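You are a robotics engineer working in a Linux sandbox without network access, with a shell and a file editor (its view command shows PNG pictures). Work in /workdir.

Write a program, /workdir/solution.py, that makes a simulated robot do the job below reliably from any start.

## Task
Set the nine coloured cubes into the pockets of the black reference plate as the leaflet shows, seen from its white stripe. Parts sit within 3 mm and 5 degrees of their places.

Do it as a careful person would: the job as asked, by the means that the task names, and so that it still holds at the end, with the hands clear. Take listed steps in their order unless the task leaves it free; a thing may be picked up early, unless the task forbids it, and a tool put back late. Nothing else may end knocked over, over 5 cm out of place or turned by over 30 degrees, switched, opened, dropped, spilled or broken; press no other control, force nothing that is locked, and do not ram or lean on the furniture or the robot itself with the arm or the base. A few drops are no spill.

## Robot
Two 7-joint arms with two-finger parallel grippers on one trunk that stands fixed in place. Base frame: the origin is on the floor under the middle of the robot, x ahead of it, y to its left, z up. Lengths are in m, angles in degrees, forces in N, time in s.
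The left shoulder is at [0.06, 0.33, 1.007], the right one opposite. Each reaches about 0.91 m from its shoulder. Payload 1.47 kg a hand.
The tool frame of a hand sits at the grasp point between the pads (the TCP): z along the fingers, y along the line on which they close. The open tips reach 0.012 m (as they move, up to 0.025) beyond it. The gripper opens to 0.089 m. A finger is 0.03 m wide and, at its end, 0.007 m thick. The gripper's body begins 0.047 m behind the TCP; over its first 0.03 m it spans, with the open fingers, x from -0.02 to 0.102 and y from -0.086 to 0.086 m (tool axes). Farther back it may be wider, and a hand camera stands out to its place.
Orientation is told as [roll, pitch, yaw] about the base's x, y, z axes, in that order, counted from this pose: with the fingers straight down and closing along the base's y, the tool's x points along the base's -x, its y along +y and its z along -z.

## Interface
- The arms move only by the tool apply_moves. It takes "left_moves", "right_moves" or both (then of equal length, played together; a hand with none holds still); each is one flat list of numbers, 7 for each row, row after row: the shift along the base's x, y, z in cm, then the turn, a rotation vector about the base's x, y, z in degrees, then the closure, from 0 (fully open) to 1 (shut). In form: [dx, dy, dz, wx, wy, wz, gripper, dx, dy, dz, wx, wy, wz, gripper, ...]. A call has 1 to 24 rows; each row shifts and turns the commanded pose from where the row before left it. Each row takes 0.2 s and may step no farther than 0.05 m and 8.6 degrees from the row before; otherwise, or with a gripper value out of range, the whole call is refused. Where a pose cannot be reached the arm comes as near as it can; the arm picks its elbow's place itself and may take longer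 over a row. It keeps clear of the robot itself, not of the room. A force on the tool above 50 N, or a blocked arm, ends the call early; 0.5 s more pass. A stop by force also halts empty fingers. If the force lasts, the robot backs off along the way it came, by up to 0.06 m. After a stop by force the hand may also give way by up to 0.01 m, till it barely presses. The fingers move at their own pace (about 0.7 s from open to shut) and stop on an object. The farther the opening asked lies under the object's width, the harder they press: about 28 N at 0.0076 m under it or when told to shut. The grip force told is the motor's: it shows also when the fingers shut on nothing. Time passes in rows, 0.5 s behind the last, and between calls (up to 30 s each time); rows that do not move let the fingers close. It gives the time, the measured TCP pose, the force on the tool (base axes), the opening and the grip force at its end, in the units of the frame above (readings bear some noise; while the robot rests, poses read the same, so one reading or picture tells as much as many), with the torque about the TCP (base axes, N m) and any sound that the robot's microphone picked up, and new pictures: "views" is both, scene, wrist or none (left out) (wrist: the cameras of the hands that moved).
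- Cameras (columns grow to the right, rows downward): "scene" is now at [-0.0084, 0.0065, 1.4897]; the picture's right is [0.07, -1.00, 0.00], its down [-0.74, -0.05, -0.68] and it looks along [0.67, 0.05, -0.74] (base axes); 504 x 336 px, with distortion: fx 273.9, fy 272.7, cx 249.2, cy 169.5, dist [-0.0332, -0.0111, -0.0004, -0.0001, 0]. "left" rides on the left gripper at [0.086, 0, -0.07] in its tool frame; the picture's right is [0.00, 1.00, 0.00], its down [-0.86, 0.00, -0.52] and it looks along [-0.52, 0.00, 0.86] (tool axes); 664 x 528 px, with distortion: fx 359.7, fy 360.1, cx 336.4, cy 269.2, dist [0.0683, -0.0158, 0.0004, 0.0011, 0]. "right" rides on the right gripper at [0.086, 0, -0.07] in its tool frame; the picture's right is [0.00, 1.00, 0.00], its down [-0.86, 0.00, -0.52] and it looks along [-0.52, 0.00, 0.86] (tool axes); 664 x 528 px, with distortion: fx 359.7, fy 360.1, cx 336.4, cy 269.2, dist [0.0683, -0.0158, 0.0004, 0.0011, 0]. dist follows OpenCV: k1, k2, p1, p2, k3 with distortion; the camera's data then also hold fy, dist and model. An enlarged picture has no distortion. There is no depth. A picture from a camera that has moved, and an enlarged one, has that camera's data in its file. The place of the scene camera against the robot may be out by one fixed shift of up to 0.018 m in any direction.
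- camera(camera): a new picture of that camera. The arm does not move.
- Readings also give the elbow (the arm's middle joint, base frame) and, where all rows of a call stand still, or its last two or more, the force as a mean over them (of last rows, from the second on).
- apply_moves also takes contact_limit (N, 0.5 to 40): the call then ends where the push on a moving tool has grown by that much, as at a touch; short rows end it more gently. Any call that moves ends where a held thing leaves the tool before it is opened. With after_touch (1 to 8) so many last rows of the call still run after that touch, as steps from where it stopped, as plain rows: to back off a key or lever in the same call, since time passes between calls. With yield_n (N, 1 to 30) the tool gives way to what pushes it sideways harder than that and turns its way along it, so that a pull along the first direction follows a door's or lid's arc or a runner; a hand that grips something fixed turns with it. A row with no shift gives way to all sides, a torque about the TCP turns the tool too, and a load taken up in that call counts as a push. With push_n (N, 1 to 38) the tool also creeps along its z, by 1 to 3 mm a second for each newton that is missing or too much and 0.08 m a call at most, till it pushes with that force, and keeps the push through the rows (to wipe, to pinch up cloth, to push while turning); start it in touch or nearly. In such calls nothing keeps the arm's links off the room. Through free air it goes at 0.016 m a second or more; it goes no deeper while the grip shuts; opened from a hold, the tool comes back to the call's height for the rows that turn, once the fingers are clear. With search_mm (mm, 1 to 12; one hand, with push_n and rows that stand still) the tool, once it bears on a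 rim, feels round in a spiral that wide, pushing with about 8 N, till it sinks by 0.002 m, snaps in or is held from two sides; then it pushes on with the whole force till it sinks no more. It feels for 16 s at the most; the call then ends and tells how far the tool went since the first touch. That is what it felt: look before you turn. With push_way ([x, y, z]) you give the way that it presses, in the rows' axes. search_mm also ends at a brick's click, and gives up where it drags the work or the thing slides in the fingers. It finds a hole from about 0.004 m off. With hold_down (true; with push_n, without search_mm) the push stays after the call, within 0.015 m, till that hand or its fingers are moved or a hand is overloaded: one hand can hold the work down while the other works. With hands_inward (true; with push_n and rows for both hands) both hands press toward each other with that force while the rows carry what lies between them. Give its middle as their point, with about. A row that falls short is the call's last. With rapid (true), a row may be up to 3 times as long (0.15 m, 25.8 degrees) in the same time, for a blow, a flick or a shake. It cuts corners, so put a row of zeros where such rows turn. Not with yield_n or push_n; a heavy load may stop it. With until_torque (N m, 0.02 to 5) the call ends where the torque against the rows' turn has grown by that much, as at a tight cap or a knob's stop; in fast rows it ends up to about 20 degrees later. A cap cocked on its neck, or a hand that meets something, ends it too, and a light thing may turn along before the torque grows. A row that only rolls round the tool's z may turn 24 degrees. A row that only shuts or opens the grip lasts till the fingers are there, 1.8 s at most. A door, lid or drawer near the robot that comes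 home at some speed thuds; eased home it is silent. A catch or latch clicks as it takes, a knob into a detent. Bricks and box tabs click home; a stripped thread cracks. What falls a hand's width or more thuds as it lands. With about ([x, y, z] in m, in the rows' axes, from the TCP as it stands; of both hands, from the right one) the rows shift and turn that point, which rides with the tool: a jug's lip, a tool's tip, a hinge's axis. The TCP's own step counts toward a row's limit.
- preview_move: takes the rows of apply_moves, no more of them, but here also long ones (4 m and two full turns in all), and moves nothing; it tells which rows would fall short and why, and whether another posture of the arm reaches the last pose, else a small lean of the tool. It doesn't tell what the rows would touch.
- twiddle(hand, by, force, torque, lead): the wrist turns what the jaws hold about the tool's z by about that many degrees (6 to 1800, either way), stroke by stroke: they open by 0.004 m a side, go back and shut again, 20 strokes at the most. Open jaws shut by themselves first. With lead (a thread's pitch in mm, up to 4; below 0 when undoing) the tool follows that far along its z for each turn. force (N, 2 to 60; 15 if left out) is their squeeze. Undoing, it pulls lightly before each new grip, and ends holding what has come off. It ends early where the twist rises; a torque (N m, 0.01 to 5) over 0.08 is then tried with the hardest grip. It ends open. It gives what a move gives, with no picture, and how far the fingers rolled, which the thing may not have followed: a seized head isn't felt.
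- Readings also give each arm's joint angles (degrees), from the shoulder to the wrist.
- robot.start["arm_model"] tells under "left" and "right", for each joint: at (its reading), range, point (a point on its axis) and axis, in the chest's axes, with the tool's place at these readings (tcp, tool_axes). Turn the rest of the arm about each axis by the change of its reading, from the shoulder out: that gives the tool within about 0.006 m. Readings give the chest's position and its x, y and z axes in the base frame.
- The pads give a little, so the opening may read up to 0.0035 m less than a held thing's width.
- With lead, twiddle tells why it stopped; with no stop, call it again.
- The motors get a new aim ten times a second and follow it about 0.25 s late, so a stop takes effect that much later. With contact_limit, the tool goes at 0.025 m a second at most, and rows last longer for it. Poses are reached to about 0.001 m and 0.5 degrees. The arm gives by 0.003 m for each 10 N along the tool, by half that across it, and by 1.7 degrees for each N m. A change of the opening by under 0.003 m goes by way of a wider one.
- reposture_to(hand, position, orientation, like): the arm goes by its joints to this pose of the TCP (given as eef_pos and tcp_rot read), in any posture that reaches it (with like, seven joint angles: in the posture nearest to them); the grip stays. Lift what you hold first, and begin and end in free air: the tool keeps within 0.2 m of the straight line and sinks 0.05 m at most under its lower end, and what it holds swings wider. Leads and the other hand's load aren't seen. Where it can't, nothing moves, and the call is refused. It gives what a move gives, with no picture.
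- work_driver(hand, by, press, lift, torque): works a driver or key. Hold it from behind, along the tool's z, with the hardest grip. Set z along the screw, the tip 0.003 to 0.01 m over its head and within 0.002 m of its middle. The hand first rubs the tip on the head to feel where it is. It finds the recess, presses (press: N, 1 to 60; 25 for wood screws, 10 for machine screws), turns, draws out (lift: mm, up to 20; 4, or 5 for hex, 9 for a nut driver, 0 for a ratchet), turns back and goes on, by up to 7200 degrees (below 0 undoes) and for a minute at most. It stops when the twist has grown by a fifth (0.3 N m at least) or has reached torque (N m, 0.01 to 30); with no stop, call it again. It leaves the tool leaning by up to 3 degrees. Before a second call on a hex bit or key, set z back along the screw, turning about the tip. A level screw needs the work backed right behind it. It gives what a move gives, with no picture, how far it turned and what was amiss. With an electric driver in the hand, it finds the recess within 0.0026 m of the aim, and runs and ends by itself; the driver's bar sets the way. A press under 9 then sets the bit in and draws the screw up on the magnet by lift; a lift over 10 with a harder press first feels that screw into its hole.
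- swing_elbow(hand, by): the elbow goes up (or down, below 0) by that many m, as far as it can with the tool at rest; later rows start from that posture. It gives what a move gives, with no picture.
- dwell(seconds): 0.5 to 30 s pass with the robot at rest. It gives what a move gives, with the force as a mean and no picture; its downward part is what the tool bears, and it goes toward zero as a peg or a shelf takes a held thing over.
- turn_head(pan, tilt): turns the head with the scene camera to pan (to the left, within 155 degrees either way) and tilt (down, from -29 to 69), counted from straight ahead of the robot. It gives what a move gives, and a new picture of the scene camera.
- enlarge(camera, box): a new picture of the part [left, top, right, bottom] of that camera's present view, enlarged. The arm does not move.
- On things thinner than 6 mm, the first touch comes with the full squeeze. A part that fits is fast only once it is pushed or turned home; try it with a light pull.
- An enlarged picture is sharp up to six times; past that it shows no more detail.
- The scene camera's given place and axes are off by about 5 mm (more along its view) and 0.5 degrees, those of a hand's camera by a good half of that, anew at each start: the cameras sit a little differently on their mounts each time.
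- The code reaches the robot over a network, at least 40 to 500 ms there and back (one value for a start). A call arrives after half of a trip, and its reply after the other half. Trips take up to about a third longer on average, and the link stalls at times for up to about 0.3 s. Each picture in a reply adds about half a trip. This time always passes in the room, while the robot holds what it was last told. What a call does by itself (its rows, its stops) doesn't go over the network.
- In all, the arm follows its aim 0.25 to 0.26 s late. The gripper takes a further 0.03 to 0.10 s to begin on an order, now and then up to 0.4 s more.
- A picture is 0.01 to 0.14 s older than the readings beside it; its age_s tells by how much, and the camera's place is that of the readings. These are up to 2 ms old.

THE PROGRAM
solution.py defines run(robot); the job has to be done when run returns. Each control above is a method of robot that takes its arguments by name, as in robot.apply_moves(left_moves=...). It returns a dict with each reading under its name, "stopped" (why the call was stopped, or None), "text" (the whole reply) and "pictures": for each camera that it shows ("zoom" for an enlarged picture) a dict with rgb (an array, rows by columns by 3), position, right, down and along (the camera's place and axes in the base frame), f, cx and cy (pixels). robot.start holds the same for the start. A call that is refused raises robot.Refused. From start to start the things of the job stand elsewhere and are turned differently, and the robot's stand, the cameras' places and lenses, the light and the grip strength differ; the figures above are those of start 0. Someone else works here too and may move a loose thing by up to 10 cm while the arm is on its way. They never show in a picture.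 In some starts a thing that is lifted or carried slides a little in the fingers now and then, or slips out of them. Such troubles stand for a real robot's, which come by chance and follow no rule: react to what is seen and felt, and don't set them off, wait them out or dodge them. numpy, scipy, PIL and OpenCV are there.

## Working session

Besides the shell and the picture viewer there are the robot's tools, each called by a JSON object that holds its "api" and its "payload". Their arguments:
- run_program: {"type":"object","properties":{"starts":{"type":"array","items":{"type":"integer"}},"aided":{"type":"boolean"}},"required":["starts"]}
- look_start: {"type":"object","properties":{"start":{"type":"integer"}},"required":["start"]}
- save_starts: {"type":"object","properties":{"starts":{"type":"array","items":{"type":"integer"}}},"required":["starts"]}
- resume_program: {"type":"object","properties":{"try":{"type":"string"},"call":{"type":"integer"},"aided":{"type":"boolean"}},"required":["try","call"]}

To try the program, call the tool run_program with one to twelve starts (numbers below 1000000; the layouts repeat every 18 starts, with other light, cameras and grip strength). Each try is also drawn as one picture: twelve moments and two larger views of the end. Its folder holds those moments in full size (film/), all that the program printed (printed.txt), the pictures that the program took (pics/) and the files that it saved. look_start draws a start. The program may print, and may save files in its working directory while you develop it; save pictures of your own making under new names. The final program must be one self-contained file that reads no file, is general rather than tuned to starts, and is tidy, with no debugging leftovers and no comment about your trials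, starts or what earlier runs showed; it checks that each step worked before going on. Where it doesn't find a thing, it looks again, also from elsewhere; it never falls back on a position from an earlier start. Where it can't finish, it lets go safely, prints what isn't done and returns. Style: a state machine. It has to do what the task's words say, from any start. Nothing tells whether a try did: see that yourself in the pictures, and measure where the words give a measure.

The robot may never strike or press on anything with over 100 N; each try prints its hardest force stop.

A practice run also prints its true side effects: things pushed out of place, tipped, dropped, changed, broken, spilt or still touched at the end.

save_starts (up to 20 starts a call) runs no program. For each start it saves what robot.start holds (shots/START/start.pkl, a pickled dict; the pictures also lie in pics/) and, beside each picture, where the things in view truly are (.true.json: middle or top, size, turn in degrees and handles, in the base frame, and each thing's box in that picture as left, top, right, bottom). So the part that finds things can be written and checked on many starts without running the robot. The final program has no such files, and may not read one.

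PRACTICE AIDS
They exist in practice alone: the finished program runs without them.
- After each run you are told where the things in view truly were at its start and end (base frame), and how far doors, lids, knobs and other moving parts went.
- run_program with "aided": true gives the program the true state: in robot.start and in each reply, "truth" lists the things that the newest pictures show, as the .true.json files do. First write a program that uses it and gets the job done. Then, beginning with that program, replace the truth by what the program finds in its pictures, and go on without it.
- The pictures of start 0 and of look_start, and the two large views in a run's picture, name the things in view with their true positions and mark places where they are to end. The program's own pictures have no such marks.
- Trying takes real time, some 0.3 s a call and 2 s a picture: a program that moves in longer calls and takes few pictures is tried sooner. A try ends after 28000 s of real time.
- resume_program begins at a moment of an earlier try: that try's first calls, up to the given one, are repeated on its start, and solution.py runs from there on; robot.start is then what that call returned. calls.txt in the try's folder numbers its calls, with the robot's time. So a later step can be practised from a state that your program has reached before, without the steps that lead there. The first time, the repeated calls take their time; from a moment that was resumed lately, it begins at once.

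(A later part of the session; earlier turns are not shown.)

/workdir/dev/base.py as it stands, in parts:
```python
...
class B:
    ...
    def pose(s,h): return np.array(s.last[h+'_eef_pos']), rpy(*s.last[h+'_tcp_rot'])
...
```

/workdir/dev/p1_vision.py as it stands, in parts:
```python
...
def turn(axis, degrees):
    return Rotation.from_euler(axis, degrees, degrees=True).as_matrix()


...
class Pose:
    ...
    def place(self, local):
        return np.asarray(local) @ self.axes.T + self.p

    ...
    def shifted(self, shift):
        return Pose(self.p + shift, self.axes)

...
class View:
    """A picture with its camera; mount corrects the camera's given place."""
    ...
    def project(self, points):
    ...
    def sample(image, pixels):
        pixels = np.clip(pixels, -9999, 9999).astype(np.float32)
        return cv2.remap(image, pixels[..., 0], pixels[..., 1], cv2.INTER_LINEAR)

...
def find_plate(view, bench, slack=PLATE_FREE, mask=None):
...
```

```bash
cd /workdir; cat dev/p1_vision.py
```

```text
"""Sets the nine coloured cubes into the reference plate as the leaflet shows.

The head camera reads the leaflet and finds the plate and the cubes; the hand
cameras measure them from close by, by fitting their outlines to the edges in
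the picture.  A cube that the hand at the plate cannot reach is first brought
nearer by the other hand.  The job itself is the state machine in class Job.
Lengths are in metres and angles in degrees.
"""
import enum
import itertools
from dataclasses import dataclass
from functools import cached_property

import cv2
import numpy as np
from scipy.optimize import least_squares, linear_sum_assignment
from scipy.spatial.transform import Rotation

# ---------------------------------------------------------------- the things

CUBE = 0.030
CUBE_ROUNDING = 0.001
PLATE_HALF = (0.0745, 0.0805)       # plate frame: origin on top, stripe toward -y
PLATE_HEIGHT = 0.0185
STRIPE = (-0.0606, 0.0606, -0.0788, -0.0652)
POCKET_PITCH = 0.047
POCKET_SHIFT = 0.006
POCKET_DEPTH = 0.0105
TRAY_FLOOR = 0.004
SHEET_SIZE = (0.420, 0.320)         # sheet frame: origin at its foot, y up the sheet
SHEET_LEAN = 35.0
PANEL_PITCH = 0.0322                # of the squares in the leaflet's view from above
ROUGH_BENCH_HEIGHT = 0.85           # only until the hand camera has measured it

# Shares of red and green, and brightness, with the bench top taken as white.
COLOURS = {
    "red": (0.67, 0.16, 1.0), "orange": (0.60, 0.30, 1.2), "yellow": (0.50, 0.43, 1.2),
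    "green": (0.18, 0.57, 0.7), "blue": (0.15, 0.26, 0.85), "purple": (0.37, 0.17, 0.85),
    "pink": (0.44, 0.25, 1.2), "brown": (0.48, 0.31, 0.55), "white": (0.345, 0.333, 1.2),
}

UP = np.array([0.0, 0.0, 1.0])
SIGNS = np.array(list(itertools.product((-1.0, 1.0), repeat=3)))


# ------------------------------------------------------------------ geometry

def turn(axis, degrees):
    return Rotation.from_euler(axis, degrees, degrees=True).as_matrix()


def rotation_vector(matrix):
    return Rotation.from_matrix(matrix).as_rotvec(degrees=True)


def rotation_matrix(vector):
    return Rotation.from_rotvec(vector, degrees=True).as_matrix()


def wrap(angle, period=360.0):
    return (angle + period / 2) % period - period / 2


def unit(vectors):
    return vectors / np.maximum(np.linalg.norm(vectors, axis=-1, keepdims=True), 1e-12)


def level_distance(a, b):
    return np.linalg.norm(np.asarray(a)[..., :2] - np.asarray(b)[..., :2], axis=-1)


class Pose:
    def __init__(self, p=(0.0, 0.0, 0.0), axes=None):
        self.p = np.array(p, float)
        self.axes = np.eye(3) if axes is None else np.array(axes, float)

    def __matmul__(self, other):
        return Pose(self.place(other.p), self.axes @ other.axes)

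    def inverse(self):
        return Pose(-self.p @ self.axes, self.axes.T)

    def place(self, local):
        return np.asarray(local) @ self.axes.T + self.p

    def local(self, points):
        return (np.asarray(points) - self.p) @ self.axes

    def shifted(self, shift):
        return Pose(self.p + shift, self.axes)

    def raised(self, height):
        return self.shifted(UP * height)

    def levelled(self):
        return Pose(self.p, turn("z", self.yaw))

    def stood_up(self):
        """The same cube, with its most upright axis named z."""
        first = int(np.argmax(np.abs(self.axes[2])))
        z = self.axes[:, first] * np.sign(self.axes[2, first])
        y = min((self.axes[:, k] for k in range(3) if k != first), key=lambda a: abs(a[2]))
        return Pose(self.p, np.column_stack([np.cross(y, z), y, z]))

    @property
    def yaw(self):
        return np.degrees(np.arctan2(-self.axes[0, 1], self.axes[1, 1]))

    @property
    def tilt(self):
        return np.degrees(np.arccos(min(1.0, abs(self.axes[2, 2]))))


def box_corners(low, high):
    return np.where(SIGNS < 0, low, high)


def cube_corners(cube):
    return cube.place(SIGNS * CUBE / 2)


def seat(plate, pocket):
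    """The pose of a cube that sits in a pocket (row from the far side, column from the left)."""
    row, column = pocket
    return plate @ Pose([(column - 1) * POCKET_PITCH, (1 - row) * POCKET_PITCH + POCKET_SHIFT,
                         CUBE / 2 - POCKET_DEPTH])


POCKETS = list(itertools.product(range(3), repeat=2))


def beyond_plate(plate, points):
    """How far points lie outside the plate, seen from above."""
    return (np.abs(plate.local(points)[..., :2]) - PLATE_HALF).max(axis=-1)


def beyond_foot(sheet, points):
    """How far points lie behind the line on which the leaflet stands, and how far beside it."""
    local = sheet.levelled().local(points)
    return local[..., 1], np.abs(local[..., 0]) - SHEET_SIZE[0] / 2


# ------------------------------------------------------------------ pictures

class View:
    """A picture with its camera; mount corrects the camera's given place."""

    def __init__(self, picture, mount):
        self.rgb = np.asarray(picture["rgb"], np.float32)
        left, _, right = np.linalg.svd(np.array([picture[k] for k in ("right", "down", "along")]).T)
        self.given = Pose(picture["position"], left @ right)
        self.pose = self.given @ mount
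        self.focal = np.array([picture["f"], picture.get("fy", picture["f"])])
        self.centre = np.array([picture["cx"], picture["cy"]])
        self.lens = np.array(picture.get("dist", np.zeros(5)), float)
        self.size = np.array(self.rgb.shape[1::-1])
        self.open = np.ones(self.rgb.shape[:2], np.float32)
        self._evidence = {}

    def project(self, points):
        local = self.pose.local(points)
        depth = np.maximum(local[..., 2], 1e-3)
        x, y = local[..., 0] / depth, local[..., 1] / depth
        k1, k2, p1, p2, k3 = self.lens
        r = np.minimum(x * x + y * y, 1.8)
        gain = 1 + r * (k1 + r * (k2 + r * k3)) + 2 * np.clip(p1 * y + p2 * x, -0.01, 0.01)
        return np.stack([x * gain + p2 * r, y * gain + p1 * r], axis=-1) * self.focal + self.centre

    def at_height(self, pixels, height):
        """Where the rays through pixels meet a level plane."""
        plain = (np.asarray(pixels, float).reshape(-1, 1, 2) - self.centre) / self.focal
        plain = cv2.undistortPoints(plain, np.eye(3), self.lens).reshape(-1, 2)
        rays = np.column_stack([plain, np.ones(len(plain))]) @ self.pose.axes.T
        return self.pose.p + rays * ((height - self.pose.p[2]) / rays[:, 2:])

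    @staticmethod
    def sample(image, pixels):
        pixels = np.clip(pixels, -9999, 9999).astype(np.float32)
        return cv2.remap(image, pixels[..., 0], pixels[..., 1], cv2.INTER_LINEAR)

    def pixel_size(self, point):
        return self.pose.local(point)[2] / self.focal[0]

    def covering(self, solids):
        """A mask of the picture's open parts, less those behind some convex solids."""
        mask = self.open.copy()
        for corners in solids:
            pixels = np.clip(self.project(corners), -9999, 9999)
            cv2.fillConvexPoly(mask, cv2.convexHull(np.rint(pixels).astype(np.int32)), 0.0)
        return mask

    @cached_property
    def smooth(self):
        return cv2.GaussianBlur(self.rgb, (0, 0), 0.8)

    @cached_property
    def balanced(self):
        """The colours as shares of the bench top's."""
        pixels = self.smooth[::4, ::4].reshape(-1, 3)
        most, least = pixels.max(axis=1), pixels.min(axis=1)
        pale = (least > 0.55 * most) & (most > 0.6 * np.percentile(most, 90))
        bluish = pale & (pixels[:, 2] > 1.12 * pixels[:, 0]) & (most < 250)
        cast = np.median(pixels[bluish], axis=0) if bluish.mean() > 0.03 else np.array([0.85, 1, 1.08])
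        level = np.median(pixels[pale, 1]) if pale.any() else 200.0
        return (self.smooth + 1) / (cast / cast[1] * level).astype(np.float32)

    @cached_property
    def warmth(self):
        return np.log(self.balanced[..., 0] / self.balanced[..., 2])

    @cached_property
    def darkness(self):
        return np.clip(-np.log(self.balanced.max(axis=2)) / np.log(3.0), 0, 1).astype(np.float32)

    @cached_property
    def _colour_distances(self):
        return colour_distances(self.balanced)

    def evidence(self, colour):
        """High where the picture has a cube's colour; white is told from the bench by its warmth."""
        if colour not in self._evidence:
            index = list(COLOURS).index(colour)
            own = self._colour_distances[index]
            other = np.delete(self._colour_distances, index, axis=0).min(axis=0)
            bright = self.balanced.max(axis=2) / COLOURS[colour][2]
            value = (np.clip(0.5 + (other - own) / 0.05, 0, 1) * np.clip((0.15 - own) / 0.04, 0, 1)
                     * np.clip((bright - 0.27) / 0.12, 0, 1))
            if colour == "white":
                value *= np.clip(0.4 + self.warmth / 0.18, 0.1, 1.4)
            self._evidence[colour] = value.astype(np.float32)
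        return self._evidence[colour]


def colour_distances(balanced):
    shares = balanced / balanced.sum(axis=-1, keepdims=True)
    wanted = np.array([(r, g, 1 - r - g) for r, g, _ in COLOURS.values()], np.float32)
    return np.stack([np.linalg.norm(shares - w, axis=-1) for w in wanted])


class Map:
    """A grid of points on a level plane, for looking at pictures from above."""

    def __init__(self, low, high, height, step):
        self.step = step
        x, y = np.meshgrid(np.arange(low[0], high[0], step), np.arange(low[1], high[1], step))
        self.points = np.stack([x, y, np.full_like(x, height)], axis=-1)

    def peaks(self, response, least, spacing, count):
        size = int(spacing / self.step) | 1
        tops = (response >= cv2.dilate(response, np.ones((size, size)))) & (response > least)
        found = []
        for point in self.points[tops][np.argsort(-response[tops])]:
            if all(level_distance(point, other) > spacing / 2 for other in found):
                found.append(point)
            if len(found) == count:
                break
        return found


def bench_map(height, step):
    return Map((0.25, -0.70), (0.95, 0.70), height, step)


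# ------------------------------------------------------------ fitting outlines

def edge_samples(start, end, away, eye, count, rounding=0.0):
    """Points on an edge, each with the direction across the edge as the eye sees it."""
    points = start + np.linspace(0, 1, count + 2)[1:-1, None] * (end - start)
    across = unit(np.cross(end - start, start - eye))
    across = across * np.sign(across @ away)
    return np.hstack([points + rounding * across, np.tile(across, (count, 1))])


def box_outline(low, high, rounding, eye, spacing, least_facing=0.0):
    """The silhouette of a box; edges of faces that are seen too much edge-on are left out."""
    low, high = np.array(low) + rounding, np.array(high) - rounding
    bounds = {-1: low, 1: high}
    samples = []
    for along, a, b in ((0, 1, 2), (1, 0, 2), (2, 0, 1)):
        for sign_a, sign_b in itertools.product((-1, 1), repeat=2):
            start, away = low.copy(), np.zeros(3)
            start[a], start[b] = bounds[sign_a][a], bounds[sign_b][b]
            away[a], away[b] = sign_a, sign_b
            facing = (away * unit(eye - start))[[a, b]]
            if facing.min() < 0 and facing.max() > least_facing:
                end = start.copy()
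                end[along] = high[along]
                count = max(2, int((high[along] - low[along]) / spacing))
                samples.append(edge_samples(start, end, away, eye, count, rounding))
    return np.vstack(samples) if samples else np.zeros((0, 6))


def rectangle_outline(x0, x1, y0, y1, eye, spacing, outward=1):
    corners = np.array([[x0, y0, 0], [x1, y0, 0], [x1, y1, 0], [x0, y1, 0]])
    return np.vstack([
        edge_samples(a, b, np.cross(b - a, UP) * outward, eye, max(4, int(np.linalg.norm(b - a) / spacing)))
        for a, b in zip(corners, np.roll(corners, -1, axis=0))])


def cube_outline(eye):
    return box_outline([-CUBE / 2] * 3, [CUBE / 2] * 3, CUBE_ROUNDING, eye, 0.0028)


def seated_outline(eye):
    samples = cube_outline(eye)
    return samples[samples[:, 2] > POCKET_DEPTH - CUBE / 2 + 0.001]


def plate_outline(eye):
    x, y = PLATE_HALF
    return np.vstack([box_outline([-x, -y, -PLATE_HEIGHT], [x, y, 0], 0.0, eye, 0.005, 0.3),
                      rectangle_outline(*STRIPE, eye, 0.005, outward=-1)])


def sheet_outline(eye):
    width, height = SHEET_SIZE
    return rectangle_outline(-width / 2, width / 2, 0, height, eye, 0.015)


@dataclass
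class Fit:
    pose: Pose
    support: float      # share of the visible outline that lies on edges
    seen: float         # share of the outline that is visible

    @property
    def merit(self):
        return self.support * min(1.0, 0.35 + self.seen)


def edge_offsets(view, evidence, mask, points, across, reach, fine):
    """How far along `across` the nearest fitting edge lies; also which points are visible."""
    pixel = view.pixel_size(points.mean(axis=0))
    step = max(pixel / 2, reach / 10)
    half = int(np.ceil(reach / step)) + 4
    offsets = np.arange(-half, half + 1) * step
    pixels = view.project(points[:, None] + across[:, None] * offsets[:, None])
    visible = view.sample(mask, pixels)[:, half - 4:half + 5].min(axis=1) > 0.9
    profile = view.sample(evidence, pixels)
    inner, outer = profile[:, :-8], profile[:, 8:]
    colours = view.sample(view.smooth, pixels)
    fits = (inner - outer > 0.22) | ((inner > 0.6) & (outer > 0.6) & (colours[:, 8:].min(axis=2) > 235))
    if fine:
        strength = np.linalg.norm(colours[:, 2:-6] - colours[:, 6:-2], axis=2)
    else:
        strength = (profile[:, 2:-6] - profile[:, 6:-2]) * (1 - 0.4 * (offsets[4:-4] / reach) ** 2)
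    rows = np.arange(len(points))
    best = np.argmax(strength * fits, axis=1)
    inside = (best > 0) & (best < strength.shape[1] - 1)
    best = np.clip(best, 1, strength.shape[1] - 2)
    before, at, after = (strength[rows, best + k] for k in (-1, 0, 1))
    found = visible & inside & fits[rows, best] & (at >= before) & (at >= after)
    fraction = 0.5 * (before - after) / np.minimum(before - 2 * at + after, -1e-6)
    return offsets[4:-4][best] + np.clip(fraction, -1, 1) * step, found, visible


def fit_outline(view, evidence, outline, start, slack, reaches, mask=None, frame=None):
    """Moves a model from `start` till its outline lies on the picture's edges.

    slack tells how freely it may shift and turn along the axes of `frame`, and
    reaches how far edges are sought in each round.
    """
    mask = view.open if mask is None else mask
    frame = np.eye(3) if frame is None else frame
    stiffness = np.diag(1 / np.square(slack))
    pixel = view.pixel_size(start.p)
    tolerance = max(0.9 * pixel, 0.0005)
    pose, support, seen = start, 0.0, 0.0
    for reach, fine in [(r, False) for r in reaches] + [(2.5 * tolerance, True)] * 2:
        samples = outline(pose.local(view.pose.p))
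        if len(samples) < 8 or view.pose.local(pose.p)[2] < 0.04:
            return Fit(start, 0.0, 0.0)
        points, across = pose.place(samples[:, :3]), samples[:, 3:] @ pose.axes.T
        offsets, found, visible = edge_offsets(view, evidence, mask, points, across, reach, fine)
        if found.sum() < 8:
            return Fit(start, 0.0, visible.mean())
        levers = np.radians(np.cross(points - pose.p, across))
        jacobian, offsets = np.hstack([across @ frame, levers @ frame])[found], offsets[found]
        drift = np.concatenate([(pose.p - start.p) @ frame, rotation_vector(pose.axes @ start.axes.T) @ frame])
        scale = tolerance / 2 if fine else max(reach / 4, tolerance)
        change = np.zeros(6)
        for widen in (3, 2, 1, 1):
            weights = 2 / (1 + ((offsets - jacobian @ change) / (scale * widen)) ** 2) ** 2 / scale ** 2
            change = np.linalg.solve(jacobian.T @ (jacobian * weights[:, None]) + stiffness,
                                     jacobian.T @ (offsets * weights) - stiffness @ drift)
        pose = Pose(pose.p + frame @ change[:3], rotation_matrix(frame @ change[3:]) @ pose.axes)
        support = np.sum(np.abs(offsets - jacobian @ change) < tolerance) / visible.sum()
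        seen = visible.mean()
    return Fit(pose, support, seen)


def best_of(fits):
    return max(fits, key=lambda fit: fit.merit, default=Fit(Pose(), 0.0, 0.0))


# --------------------------------------------------------------- the leaflet

def find_sheet(view, bench):
    """The pose of the leaflet: the largest patch of warm white paper."""
    paper = ((view.warmth > 0.09) & (view.balanced.min(axis=2) > 0.55)).astype(np.uint8)
    paper = cv2.morphologyEx(paper, cv2.MORPH_CLOSE, np.ones((3, 3)))
    contours, _ = cv2.findContours(paper, cv2.RETR_EXTERNAL, cv2.CHAIN_APPROX_SIMPLE)
    fits = []
    for contour in sorted(contours, key=cv2.contourArea, reverse=True)[:3]:
        size = int(np.sqrt(cv2.contourArea(contour)) / 4) | 1
        if size < 9:
            continue
        filled = cv2.drawContours(np.zeros_like(paper), [contour], 0, 1, -1)
        filled = cv2.morphologyEx(filled, cv2.MORPH_CLOSE, np.ones((size // 3 | 1,) * 2))
        core = np.argwhere(cv2.morphologyEx(filled, cv2.MORPH_OPEN, np.ones((size, size))))[:, ::-1]
        if len(core) == 0:
            continue
        left, right = view.at_height([core[np.argmax(core @ way)] for way in ((-1, 2), (1, 2))], bench)
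        yaw = np.degrees(np.arctan2(right[1] - left[1], right[0] - left[0]))
        start = Pose((left + right) / 2, turn("z", yaw) @ turn("x", 90 - SHEET_LEAN))
        evidence = cv2.GaussianBlur(filled.astype(np.float32), (0, 0), 1.0)
        fits.append(fit_outline(view, evidence, sheet_outline, start, [0.05, 0.05, 0.03, 1, 1, 10],
                                [0.04, 0.025, 0.012, 0.006]))
    best = best_of(fits)
    return best.pose if best.merit > 0.5 else None


def read_pattern(view, sheet):
    """The colour of each pocket in the leaflet's view from above, or None."""
    step, (width, height) = 0.001, SHEET_SIZE
    x, y = np.meshgrid(np.arange(-width / 2, width / 2, step), np.arange(height, 0, -step))
    page = view.sample(view.balanced, view.project(sheet.place(np.stack([x, y, 0 * x], axis=-1))))
    page = np.maximum(page, 1e-3)
    ink = np.clip(2 - page.max(axis=2) / 0.3, 0, 1) * (page.min(axis=2) > 0.55 * page.max(axis=2))

    pitch = PANEL_PITCH / step
    u, v = np.meshgrid(np.arange(-2 * pitch, 2 * pitch), np.arange(-1.8 * pitch, 2.1 * pitch))
    u, v = u / pitch, v / pitch
    panel = (np.abs(u) < 1.58) & (v > -1.58) & (v < 1.84)
    squares = np.maximum(np.abs(u - np.clip(np.rint(u), -1, 1)), np.abs(v - np.clip(np.rint(v), -1, 1))) < 0.35
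    stripe = (np.abs(u) < 1.29) & (v > 1.51) & (v < 1.80)
    template = (panel & ~squares & ~stripe).astype(np.float32)
    _, score, _, corner = cv2.minMaxLoc(cv2.matchTemplate(ink.astype(np.float32), template, cv2.TM_CCOEFF_NORMED))
    if score < 0.5:
        return None

    swatches = []
    for row, column in POCKETS:
        i, j = int(corner[1] + (row + 0.8) * pitch), int(corner[0] + (column + 1) * pitch)
        swatches.append(np.median(page[i - 5:i + 6, j - 5:j + 6].reshape(-1, 3), axis=0))
    distances = colour_distances(np.array(swatches)).T
    places, colours = linear_sum_assignment(distances)
    if distances[places, colours].max() > 0.14:
        return None
    return {POCKETS[p]: list(COLOURS)[c] for p, c in zip(places, colours)}


# ----------------------------------------------------------------- the plate

PLATE_FREE = [0.02, 0.02, 0.02, 1.0, 1.0, 5.0]
PLATE_ON_BENCH = [0.005, 0.005, 0.001, 0.3, 0.3, 3.0]


def plate_template(yaw, step):
    """Weights that reward a dark frame with a light stripe in light surroundings."""
    span = np.arange(-42, 43) * step
    x, y = np.moveaxis(np.stack(np.meshgrid(span, span), axis=-1) @ turn("z", yaw)[:2, :2], -1, 0)
    outside = np.maximum(np.abs(x) - PLATE_HALF[0], np.abs(y) - PLATE_HALF[1])
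    stripe = (np.abs(x) < STRIPE[1]) & (y > STRIPE[2]) & (y < STRIPE[3])
    pockets = np.maximum(np.abs(wrap(x, POCKET_PITCH)), np.abs(wrap(y - POCKET_SHIFT, POCKET_PITCH))) < CUBE / 2
    frame, around = (outside < 0) & ~stripe & ~pockets, (outside > 0.003) & (outside < 0.02)
    return (frame / frame.sum() - 0.6 * around / around.sum() - 0.4 * stripe / stripe.sum()).astype(np.float32)


def find_plate(view, bench, slack=PLATE_FREE, mask=None):
    mask = view.open if mask is None else mask
    top = bench_map(bench + PLATE_HEIGHT, 0.003)
    pixels = view.project(top.points)
    dark = (view.sample(view.darkness, pixels) - 0.5) * view.sample(mask, pixels)
    guesses = []
    for yaw in range(0, 360, 6):
        _, score, _, (j, i) = cv2.minMaxLoc(cv2.filter2D(dark, -1, plate_template(yaw, top.step)))
        guesses.append((score, yaw, top.points[i, j]))
    guesses.sort(key=lambda guess: -guess[0])
    best = best_of(fit_outline(view, view.darkness, plate_outline, Pose(point, turn("z", yaw)), slack,
                               [0.012, 0.008, 0.004, 0.002], mask) for _, yaw, point in guesses[:6])
    return best.pose if best.support > 0.7 and best.seen > 0.35 else None


def track_plate(view, plate, mask):
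    """The plate, if it is still about where it was."""
    fit = fit_outline(view, view.darkness, plate_outline, plate, PLATE_ON_BENCH, [0.005, 0.0025], mask)
    return fit.pose if fit.support > 0.7 and fit.seen > 0.15 else None


# ----------------------------------------------------------------- the cubes

def cube_candidates(view, colour, top, pixels, allowed):
    """Places on a map where a patch of the colour has about a cube's size."""
    known = view.sample(view.open, pixels)
    value = view.sample(view.evidence(colour), pixels) * known

    def mean_within(width):
        size = (int(width / top.step) | 1,) * 2
        return cv2.blur(value, size) / np.maximum(cv2.blur(known, size), 0.5)

    response = 0.5 * (mean_within(0.024) + mean_within(0.038)) - mean_within(0.085)
    return top.peaks(response * allowed * known, 0.13, 0.03, 4 if colour == "white" else 2)


def fit_upright_cube(view, colour, point, bench, height_slack):
    """A cube that stands level somewhere on the ray through a point."""
    evidence, eye = view.evidence(colour), view.pose.p
    slack = [0.02, 0.02, height_slack, 0.4, 0.4, 60]
    best = best_of([])
    for floor in (TRAY_FLOOR / 2, PLATE_HEIGHT, CUBE + PLATE_HEIGHT - POCKET_DEPTH):
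        centre = eye + (point - eye) * (bench + floor + CUBE / 2 - eye[2]) / (point[2] - eye[2])
        fit = best_of(fit_outline(view, evidence, cube_outline, Pose(centre, turn("z", yaw)), slack,
                                  [0.009, 0.006, 0.004, 0.002]) for yaw in (0, 30, 60))
        if fit.merit > best.merit + 0.1:
            best = fit
        if best.merit > 0.75:
            break
    return best


def fit_tilted_cube(view, colour, centre, bench):
    slack = [0.01, 0.01, 0.01, 25, 25, 60]
    starts = (Pose(centre, turn("z", way) @ turn("x", 25) @ turn("z", spin))
              for way in range(0, 360, 45) for spin in (0, 45))
    fits = (fit_outline(view, view.evidence(colour), cube_outline, start, slack, [0.008, 0.005, 0.003, 0.002])
            for start in starts)
    return best_of(fit for fit in fits if cube_corners(fit.pose)[:, 2].min() > bench - 0.004)


def fit_seated_cube(view, colour, place):
    """The cube in a pocket; no support if it does not sit right there."""
    fit = fit_outline(view, view.evidence(colour), seated_outline, place, [0.002, 0.002, 0.001, 1, 1, 2], [0.003])
    off = np.linalg.norm(fit.pose.p - place.p)
    turned = np.linalg.norm(rotation_vector(fit.pose.axes @ place.axes.T))
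    return fit if off < 0.0025 + view.pixel_size(place.p) and turned < 4 else Fit(place, 0.0, fit.seen)


def fit_held_cube(view, colour, tool, expected):
    """The cube between the pads, where it can only have slid and swung in their plane."""
    slack = [0.005, 0.0007, 0.003, 0.7, 10, 0.7]
    best = best_of([])
    for swing in (0, -15, 15, -30, 30):
        start = tool @ Pose(expected.p, turn("y", swing) @ expected.axes)
        fit = fit_outline(view, view.evidence(colour), cube_outline, start, slack, [0.008, 0.004, 0.002],
                          frame=tool.axes)
        best = fit if fit.support > best.support + 0.03 else best
        if best.support > 0.9:
            break
    return best


def find_cubes(view, colours, bench, sheet, plate, height_slack, thorough=()):
    """The best fit of each colour's cube; those named in `thorough` may also lie tilted."""
    top = bench_map(bench + CUBE / 2 + TRAY_FLOOR, 0.002)
    pixels = view.project(top.points)
    behind, beside = beyond_foot(sheet, top.points)
    allowed = ((behind < np.where(beside > 0.02, 0.06, 0.0))
               & (level_distance(top.points, view.pose.p) < 2.2 * (view.pose.p[2] - bench))).astype(np.float32)
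    found = {}
    for colour in colours:
        best = best_of([])
        for point in cube_candidates(view, colour, top, pixels, allowed):
            fit = best_of([])
            if plate is not None and beyond_plate(plate, point) < 0:
                places = sorted((seat(plate, p) for p in POCKETS), key=lambda s: level_distance(s.p, point))
                fit = best_of(fit_seated_cube(view, colour, place) for place in places[:2])
            if fit.support < 0.7:
                fit = best_of([fit, fit_upright_cube(view, colour, point, bench, height_slack)])
            if colour in thorough and fit.support < 0.85:
                tilted = fit_tilted_cube(view, colour, fit.pose.p if fit.support else point, bench)
                fit = tilted if tilted.merit > fit.merit + 0.12 else fit
            best = best_of([best, fit])
            if best.merit > 0.8:
                break
        found[colour] = Fit(best.pose.stood_up(), best.support, best.seen)
    return found


def flat_places(view, bench):
    """Points of the bench top or the tray floor, with the distance from each to the nearest edge."""
    top = bench_map(bench + TRAY_FLOOR / 2, 0.002)
    pixels = view.project(top.points)
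    shade = cv2.GaussianBlur(np.log(np.maximum(view.sample(view.balanced, pixels), 0.02)), (0, 0), 1.0)
    slope = np.hypot(*np.gradient(shade, axis=(0, 1))).max(axis=2)
    flat = (slope < 0.035) & (shade.min(axis=2) > np.log(0.4))
    room = cv2.distanceTransform(flat.astype(np.uint8), cv2.DIST_L2, 5) * top.step
    return top.points[::4, ::4].reshape(-1, 3), room[::4, ::4].ravel()
```

```bash
cd /workdir; cat dev/t1.py; cat dev/base.py; cat dev/basec.py; cat dev/tile.py; cat dev/kin.py
```

```text
import sys,pickle,time; sys.path.insert(0,'dev')
from p1_vision import *
np.set_printoptions(precision=1,suppress=True,linewidth=200)
pages=[]
for s in range(1,10):
    log=pickle.load(open(f'runs/006_start{s}/log.pkl','rb')); T=log[0]['truth']
    tr=lambda n:[t for t in T if t['name']==n]
    for k in (0,1):
        v=View(list(log[k]['pictures'].values())[0],Pose()); t=time.time()
        sh=find_sheet(v,.85); pl=find_plate(v,.85)
        print(s,k,'sheet',None if sh is None else (sh.p*1000,round(sh.yaw,1),round(90-sh.tilt,1)),[(t['centre'],t['yaw']) for t in tr('leaflet')],'plate',None if pl is None else ((pl.p-tr('reference plate')[0]['centre']-[0,0,.0095])*1000,round(wrap(pl.yaw-tr('reference plate')[0]['yaw']),1)),round(time.time()-t,1), sh and read_pattern(v,sh) and ''.join(c[0] for c in read_pattern(v,sh).values()))
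    if s in(1,5) and sh is not None:
        x,y=np.meshgrid(np.arange(-.22,.22,.0005),np.arange(.33,-.01,-.0005))
        pages.append(v.sample(v.rgb,v.project(sh.place(np.stack([x,y,0*x],-1))))[:,:,::-1])
cv2.imwrite('dev/t.png',np.hstack(pages))
import numpy as np, pickle, cv2
from scipy.spatial.transform import Rotation as Rot
R0=np.diag([-1.,1.,-1.])
def rpy(r,p,y): return Rot.from_euler('xyz',[r,p,y],degrees=True).as_matrix()@R0
class B:
    def __init__(s,robot):
        s.r=robot; s.last=robot.start; s.grip={'left':0.,'right':0.}; s.log=[]
    def pose(s,h): return np.array(s.last[h+'_eef_pos']), rpy(*s.last[h+'_tcp_rot'])
    def rows(s,h,p,R,g,step=0.04,ang=8.):
        p0,Rc=s.pose(h); d=np.array(p)-p0; w=Rot.from_matrix(R@Rc.T).as_rotvec(degrees=True)
        n=int(max(1,np.ceil(np.linalg.norm(d)/step),np.ceil(np.linalg.norm(w)/ang)))
        return [[*(d/n*100),*(w/n),g]]*n
    def go(s,h,p,R,g=None,views='none',step=0.04,**kw):
        if g is not None: s.grip[h]=g
        rows=s.rows(h,p,R,s.grip[h],step)
        while rows:
            c,rows=rows[:24],rows[24:]
            s.last=s.r.apply_moves(**{h+'_moves':[float(x) for r in c for x in r]},views=views if not rows else 'none',**kw)
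        q,Q=s.pose(h)
        print('go',h,np.round(p,4),'err',np.round((q-p)*1000,1),np.round(Rot.from_matrix(Q@R.T).as_rotvec(degrees=True),2),s.last['stopped'],'t',s.last['t'],s.last[h+'_joint angles'],s.last[h+'_contact_force'],s.last[h+'_width'])
        s.keep(s.last)
        return s.last
    def keep(s,d):
        if d.get('pictures'): s.log.append(d)
        return d
    def save(s): pickle.dump(s.log,open('log.pkl','wb'))
class C(B):
    def __init__(s,r):
        B.__init__(s,r); s.cmd={h:B.pose(s,h) for h in ('left','right')}
    def rows(s,h,p,R,g,step=0.04,ang=8.):
        p0,Rc=s.cmd[h]; d=np.array(p)-p0; w=Rot.from_matrix(R@Rc.T).as_rotvec(degrees=True)
        n=int(max(1,np.ceil(np.linalg.norm(d)/step),np.ceil(np.linalg.norm(w)/ang)))
        s.cmd[h]=(np.array(p),R)
        return [[*(d/n*100),*(w/n),g]]*n+[[0,0,0,0,0,0,g]]
    def go(s,h,p,R,*a,**k):
        r=B.go(s,h,p,R,*a,**k)
        if r['stopped']: s.cmd[h]=s.pose(h)
        return r
import sys, cv2, numpy as np
out=sys.argv[1]; cols=int(sys.argv[2]); w=int(sys.argv[3]); fs=sys.argv[4:]
ims=[]
for f in fs:
    im=cv2.imread(f); h=int(w*528/664); s=min(w/im.shape[1],h/im.shape[0])
    im=cv2.resize(im,None,fx=s,fy=s,interpolation=cv2.INTER_AREA if s<1 else cv2.INTER_CUBIC)
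    c=np.zeros((h,w,3),np.uint8); c[:min(h,im.shape[0]),:min(w,im.shape[1])]=im[:h,:w]
    cv2.putText(c,'/'.join(f.split('/')[-3:]).replace('/pics','')[:-4][-32:],(3,14),0,0.45,(0,255,255),1)
    ims.append(c)
while len(ims)%cols: ims.append(np.zeros_like(ims[0]))
cv2.imwrite(out,np.vstack([np.hstack(ims[i:i+cols]) for i in range(0,len(ims),cols)]))
import numpy as np
from scipy.spatial.transform import Rotation as Rot
def axrot(a,t):
    K=np.array([[0,-a[2],a[1]],[a[2],0,-a[0]],[-a[1],a[0],0]]); return np.eye(3)+np.sin(t)*K+(1-np.cos(t))*K@K
class Kin:
    def __init__(s,start,h):
        m=start['arm_model'][h]; c=np.array(start['chest position'])
        s.at=np.array(m['at']); s.rng=np.array(m['range']); s.pt=np.array(m['point'])+c
        s.ax=np.array(m['axis']); s.ax/=np.linalg.norm(s.ax,axis=1)[:,None]
        s.tcp=np.array(m['tcp'])+c; s.R=np.array(m['tool_axes']).T
    def fk(s,q):
        R=np.eye(3); t=np.zeros(3); P=[];A=[]
        for p,a,d in zip(s.pt,s.ax,np.radians(q-s.at)):
            P.append(R@p+t); A.append(R@a)
            Q=axrot(a,d); t=t+R@(p-Q@p); R=R@Q
        return R@s.tcp+t,R@s.R,np.array(P),np.array(A)
    def ik(s,p,R,q0,n=80,margin=3):
        q=np.array(q0,float)
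        for i in range(n):
            x,Q,P,A=s.fk(q)
            e=np.r_[p-x,0.3*Rot.from_matrix(R@Q.T).as_rotvec()]
            if np.linalg.norm(e)<2e-4: break
            J=np.vstack([np.cross(A,x-P).T,0.3*A.T])
            dq=np.degrees(J.T@np.linalg.solve(J@J.T+1e-4*np.eye(6),e))
            q=np.clip(q+dq*min(1,15/abs(dq).max()),s.rng[:,0]+margin,s.rng[:,1]-margin)
        return q,np.linalg.norm(e)
```

```bash
cd /workdir; ls runs/006_start1/pics | head -30; python dev/tile.py dev/t.png 2 800 runs/006_start1/pics/*zoom*.png | head; ls runs/006_start4/pics
```

```text
000_left.json
000_left.png
000_right.json
000_right.png
000_scene.json
000_scene.png
007_scene.json
007_scene.png
008_zoom.json
008_zoom.png
009_zoom.json
009_zoom.png
010_zoom.json
010_zoom.png
011_left.json
011_left.png
012_left.json
012_left.png
014_left.json
014_left.png
015_left.json
015_left.png
016_left.json
016_left.png
019_right.json
019_right.png
021_right.json
021_right.png
022_right.json
022_right.png
000_left.json
000_left.png
000_right.json
000_right.png
000_scene.json
000_scene.png
007_scene.json
007_scene.png
008_zoom.json
008_zoom.png
009_zoom.json
009_zoom.png
010_zoom.json
010_zoom.png
011_left.json
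011_left.png
012_left.json
012_left.png
013_left.json
013_left.png
015_left.json
015_left.png
016_left.json
016_left.png
019_right.json
019_right.png
020_right.json
020_right.png
021_right.json
021_right.png
023_right.json
023_right.png
```

```bash
cd /workdir; python dev/tile.py dev/t.png 2 900 runs/006_start1/pics/008_zoom.png runs/006_start4/pics/008_zoom.png runs/006_start5/pics/008_zoom.png runs/006_start8/pics/008_zoom.png; python -c "
import cv2; print(cv2.imread('runs/006_start1/pics/008_zoom.png').shape)"
```

```text
(332, 504, 3)
```

View /workdir/dev/t.png

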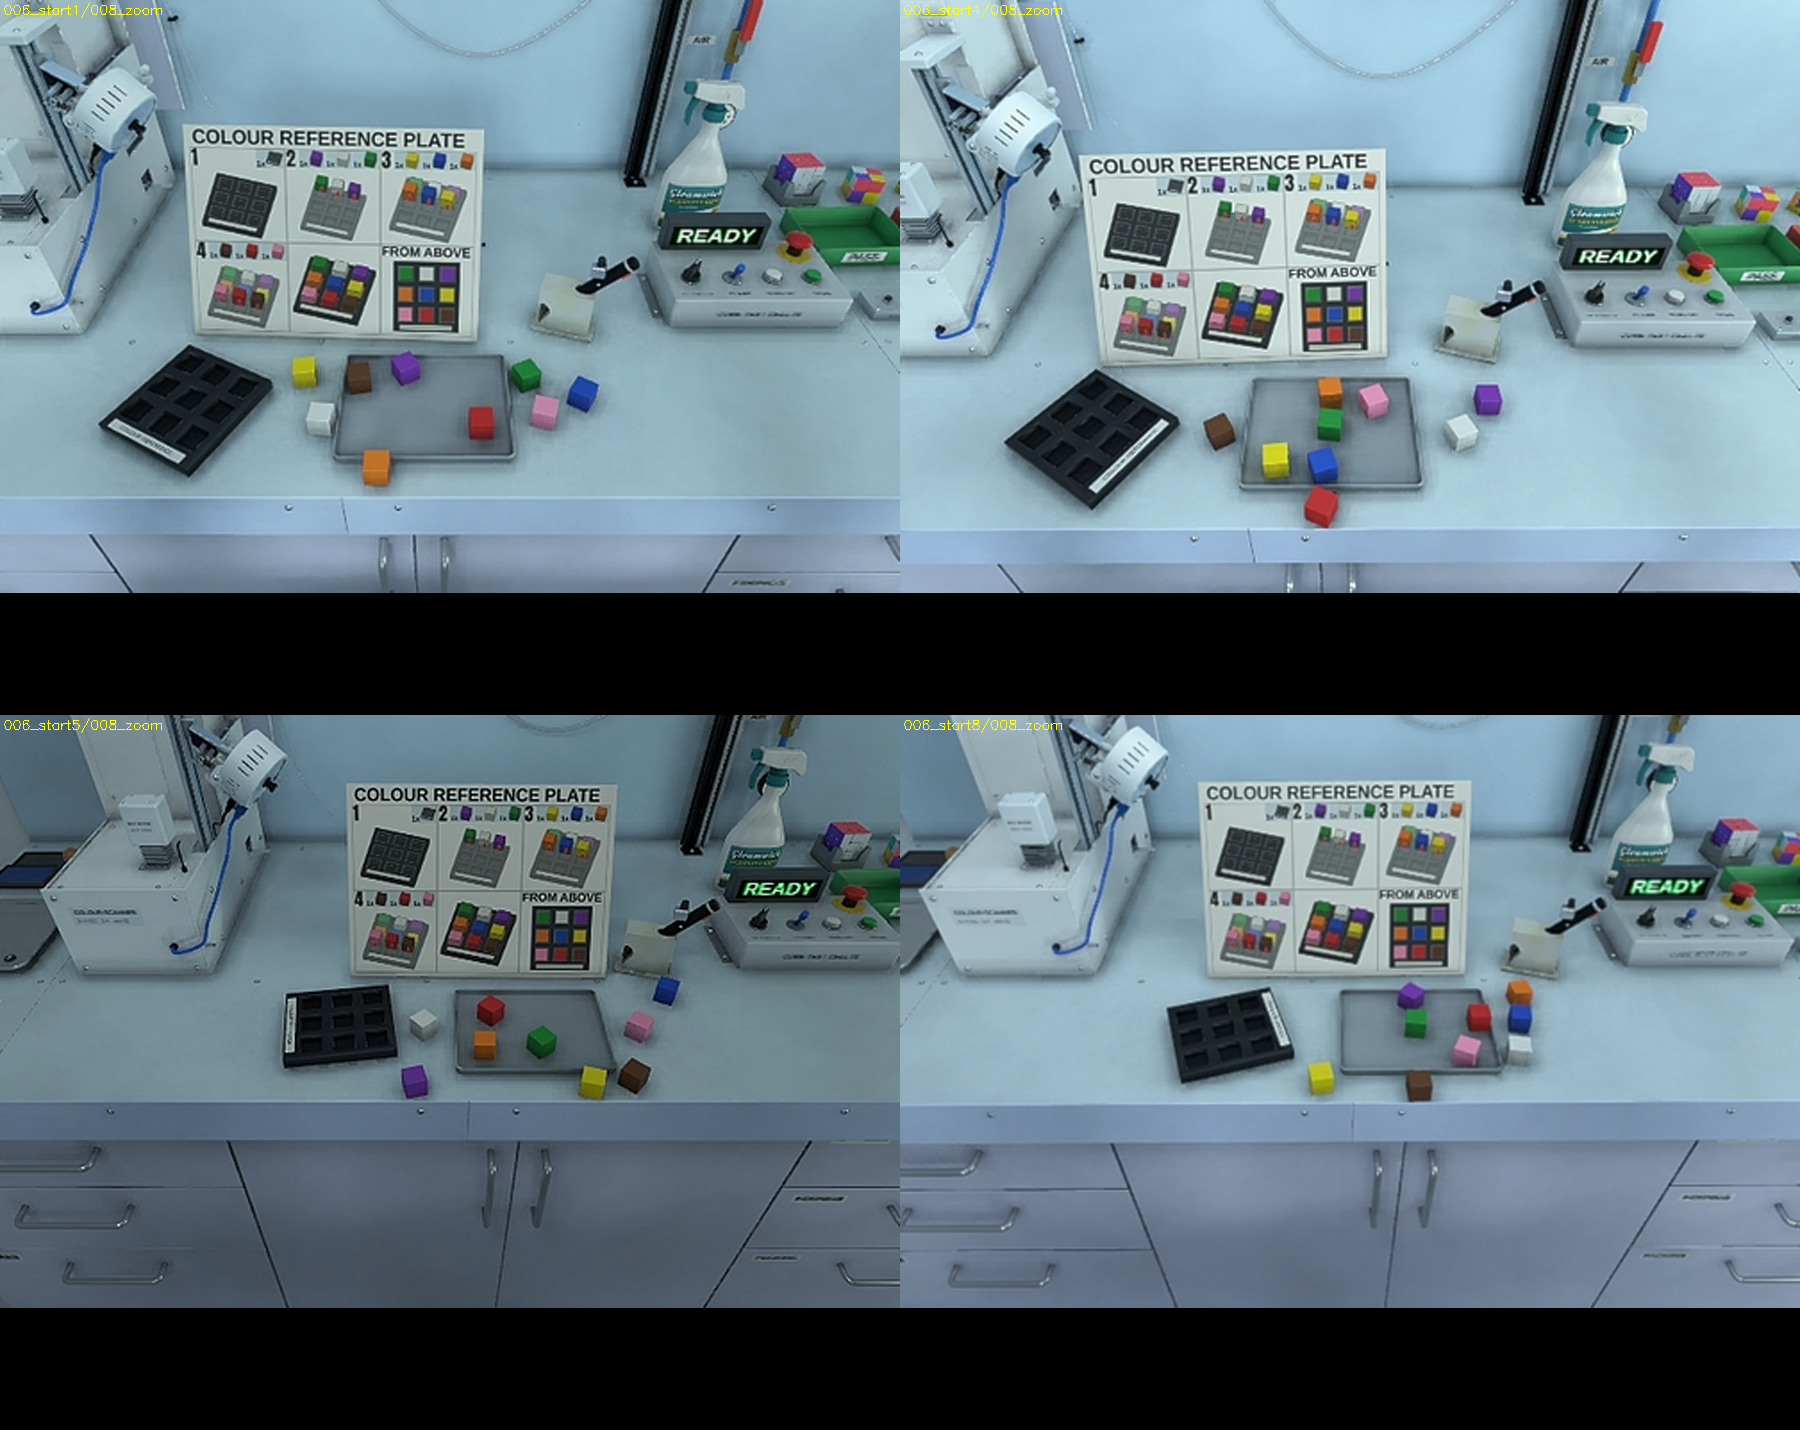

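```bash
cd /workdir; cat > dev/t2.py <<'E'
import sys,pickle,time; sys.path.insert(0,'dev')
from p1_vision import *
np.set_printoptions(precision=3,suppress=True,linewidth=200)
C={1:[(183,125),(484,129),(477,341),(195,335)],4:[(1079-900,156),(1385-900,149),(1387-900,357),(1102-900,365)],5:[(347,784-715),(617,785-715),(604,977-715),(351,975-715)],8:[(1199-900,782-715),(1471-900,780-715),(1464-900,974-715),(1208-900,976-715)]}
pages=[]
for s,c in C.items():
    log=pickle.load(open(f'runs/006_start{s}/log.pkl','rb')); T=log[0]['truth']
    tr=lambda n:[t for t in T if t['name']==n][0]
    v=View(log[1]['pictures']['zoom'],Pose())
    pl=find_plate(v,.85); off=pl.p-tr('reference plate')['centre']-[0,0,.0095]
    v.pose=v.pose.shifted(-off)
    c=(np.array(c)+.5)*504/900-.5
    def f(x):
        P=Pose([x[0],x[1],.853],turn('z',x[2])@turn('x',90-x[3])); w,h=x[4:]
        return (v.project(P.place([[-w/2,h,0],[w/2,h,0],[w/2,0,0],[-w/2,0,0]]))-c).ravel()
    r=least_squares(f,[.7,.1,-90,35,.4,.3]); x=r.x; print(s,r.x,np.abs(r.fun).max(),tr('leaflet'))
    P=Pose([x[0],x[1],.853],turn('z',x[2])@turn('x',90-x[3]))
    X,Y=np.meshgrid(np.arange(-.2,.2,.0005),np.arange(.3,-.01,-.0005))
    pages.append(v.sample(v.rgb,v.project(P.place(np.stack([X,Y,0*X],-1))))[:,:,::-1])
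cv2.imwrite('dev/t.png',np.hstack(pages[:2]))
E
python dev/t2.py
```

```text
Traceback (most recent call last):
  File "/workdir/dev/t2.py", line 16, in <module>
    r=least_squares(f,[.7,.1,-90,35,.4,.3]); x=r.x; print(s,r.x,np.abs(r.fun).max(),tr('leaflet'))
                                                                                    ~~^^^^^^^^^^^
  File "/workdir/dev/t2.py", line 8, in <lambda>
    tr=lambda n:[t for t in T if t['name']==n][0]
                ~~~~~~~~~~~~~~~~~~~~~~~~~~~~~~^^^
IndexError: list index out of range
```

View /workdir/dev/t.png

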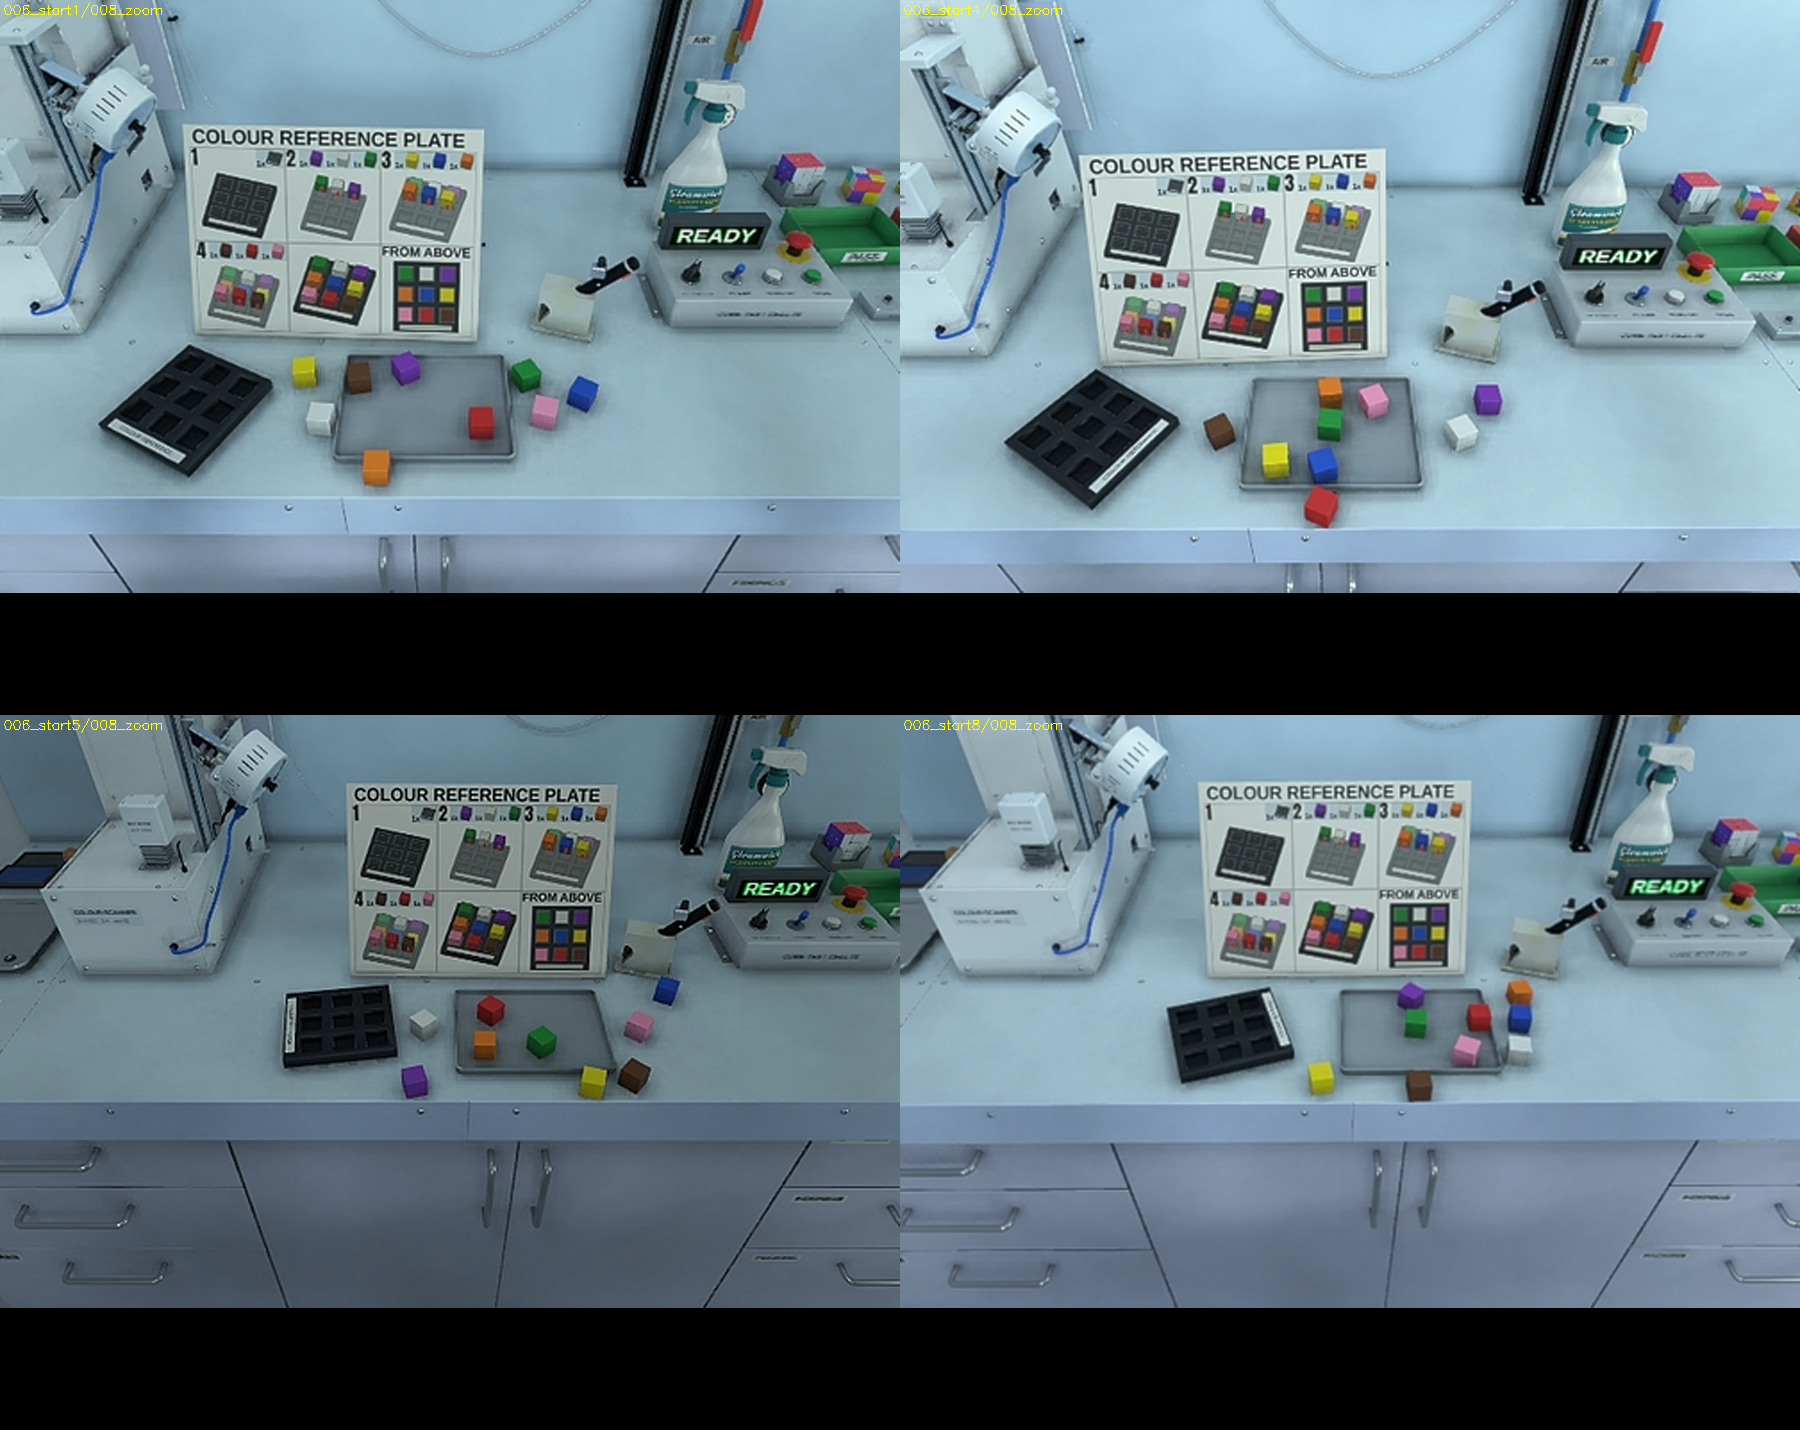

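```bash
cd /workdir; sed -i "s/,tr('leaflet'))/,[t for t in T if 'leaf' in t['name']])/" dev/t2.py; python dev/t2.py
```

```text
1 [  0.666   0.146 -91.689  31.059   0.426   0.306] 0.19379491628563983 []
4 [  0.614   0.14  -87.389  30.218   0.425   0.303] 0.34086149529474596 []
5 [  0.819  -0.066 -90.831  29.212   0.422   0.302] 0.11236297150021812 []
8 [  0.824  -0.023 -89.342  30.478   0.427   0.306] 0.1668034363453117 [][ WARN:0@1.608] global loadsave.cpp:1063 imwrite_ Unsupported depth image for selected encoder is fallbacked to CV_8U.
```

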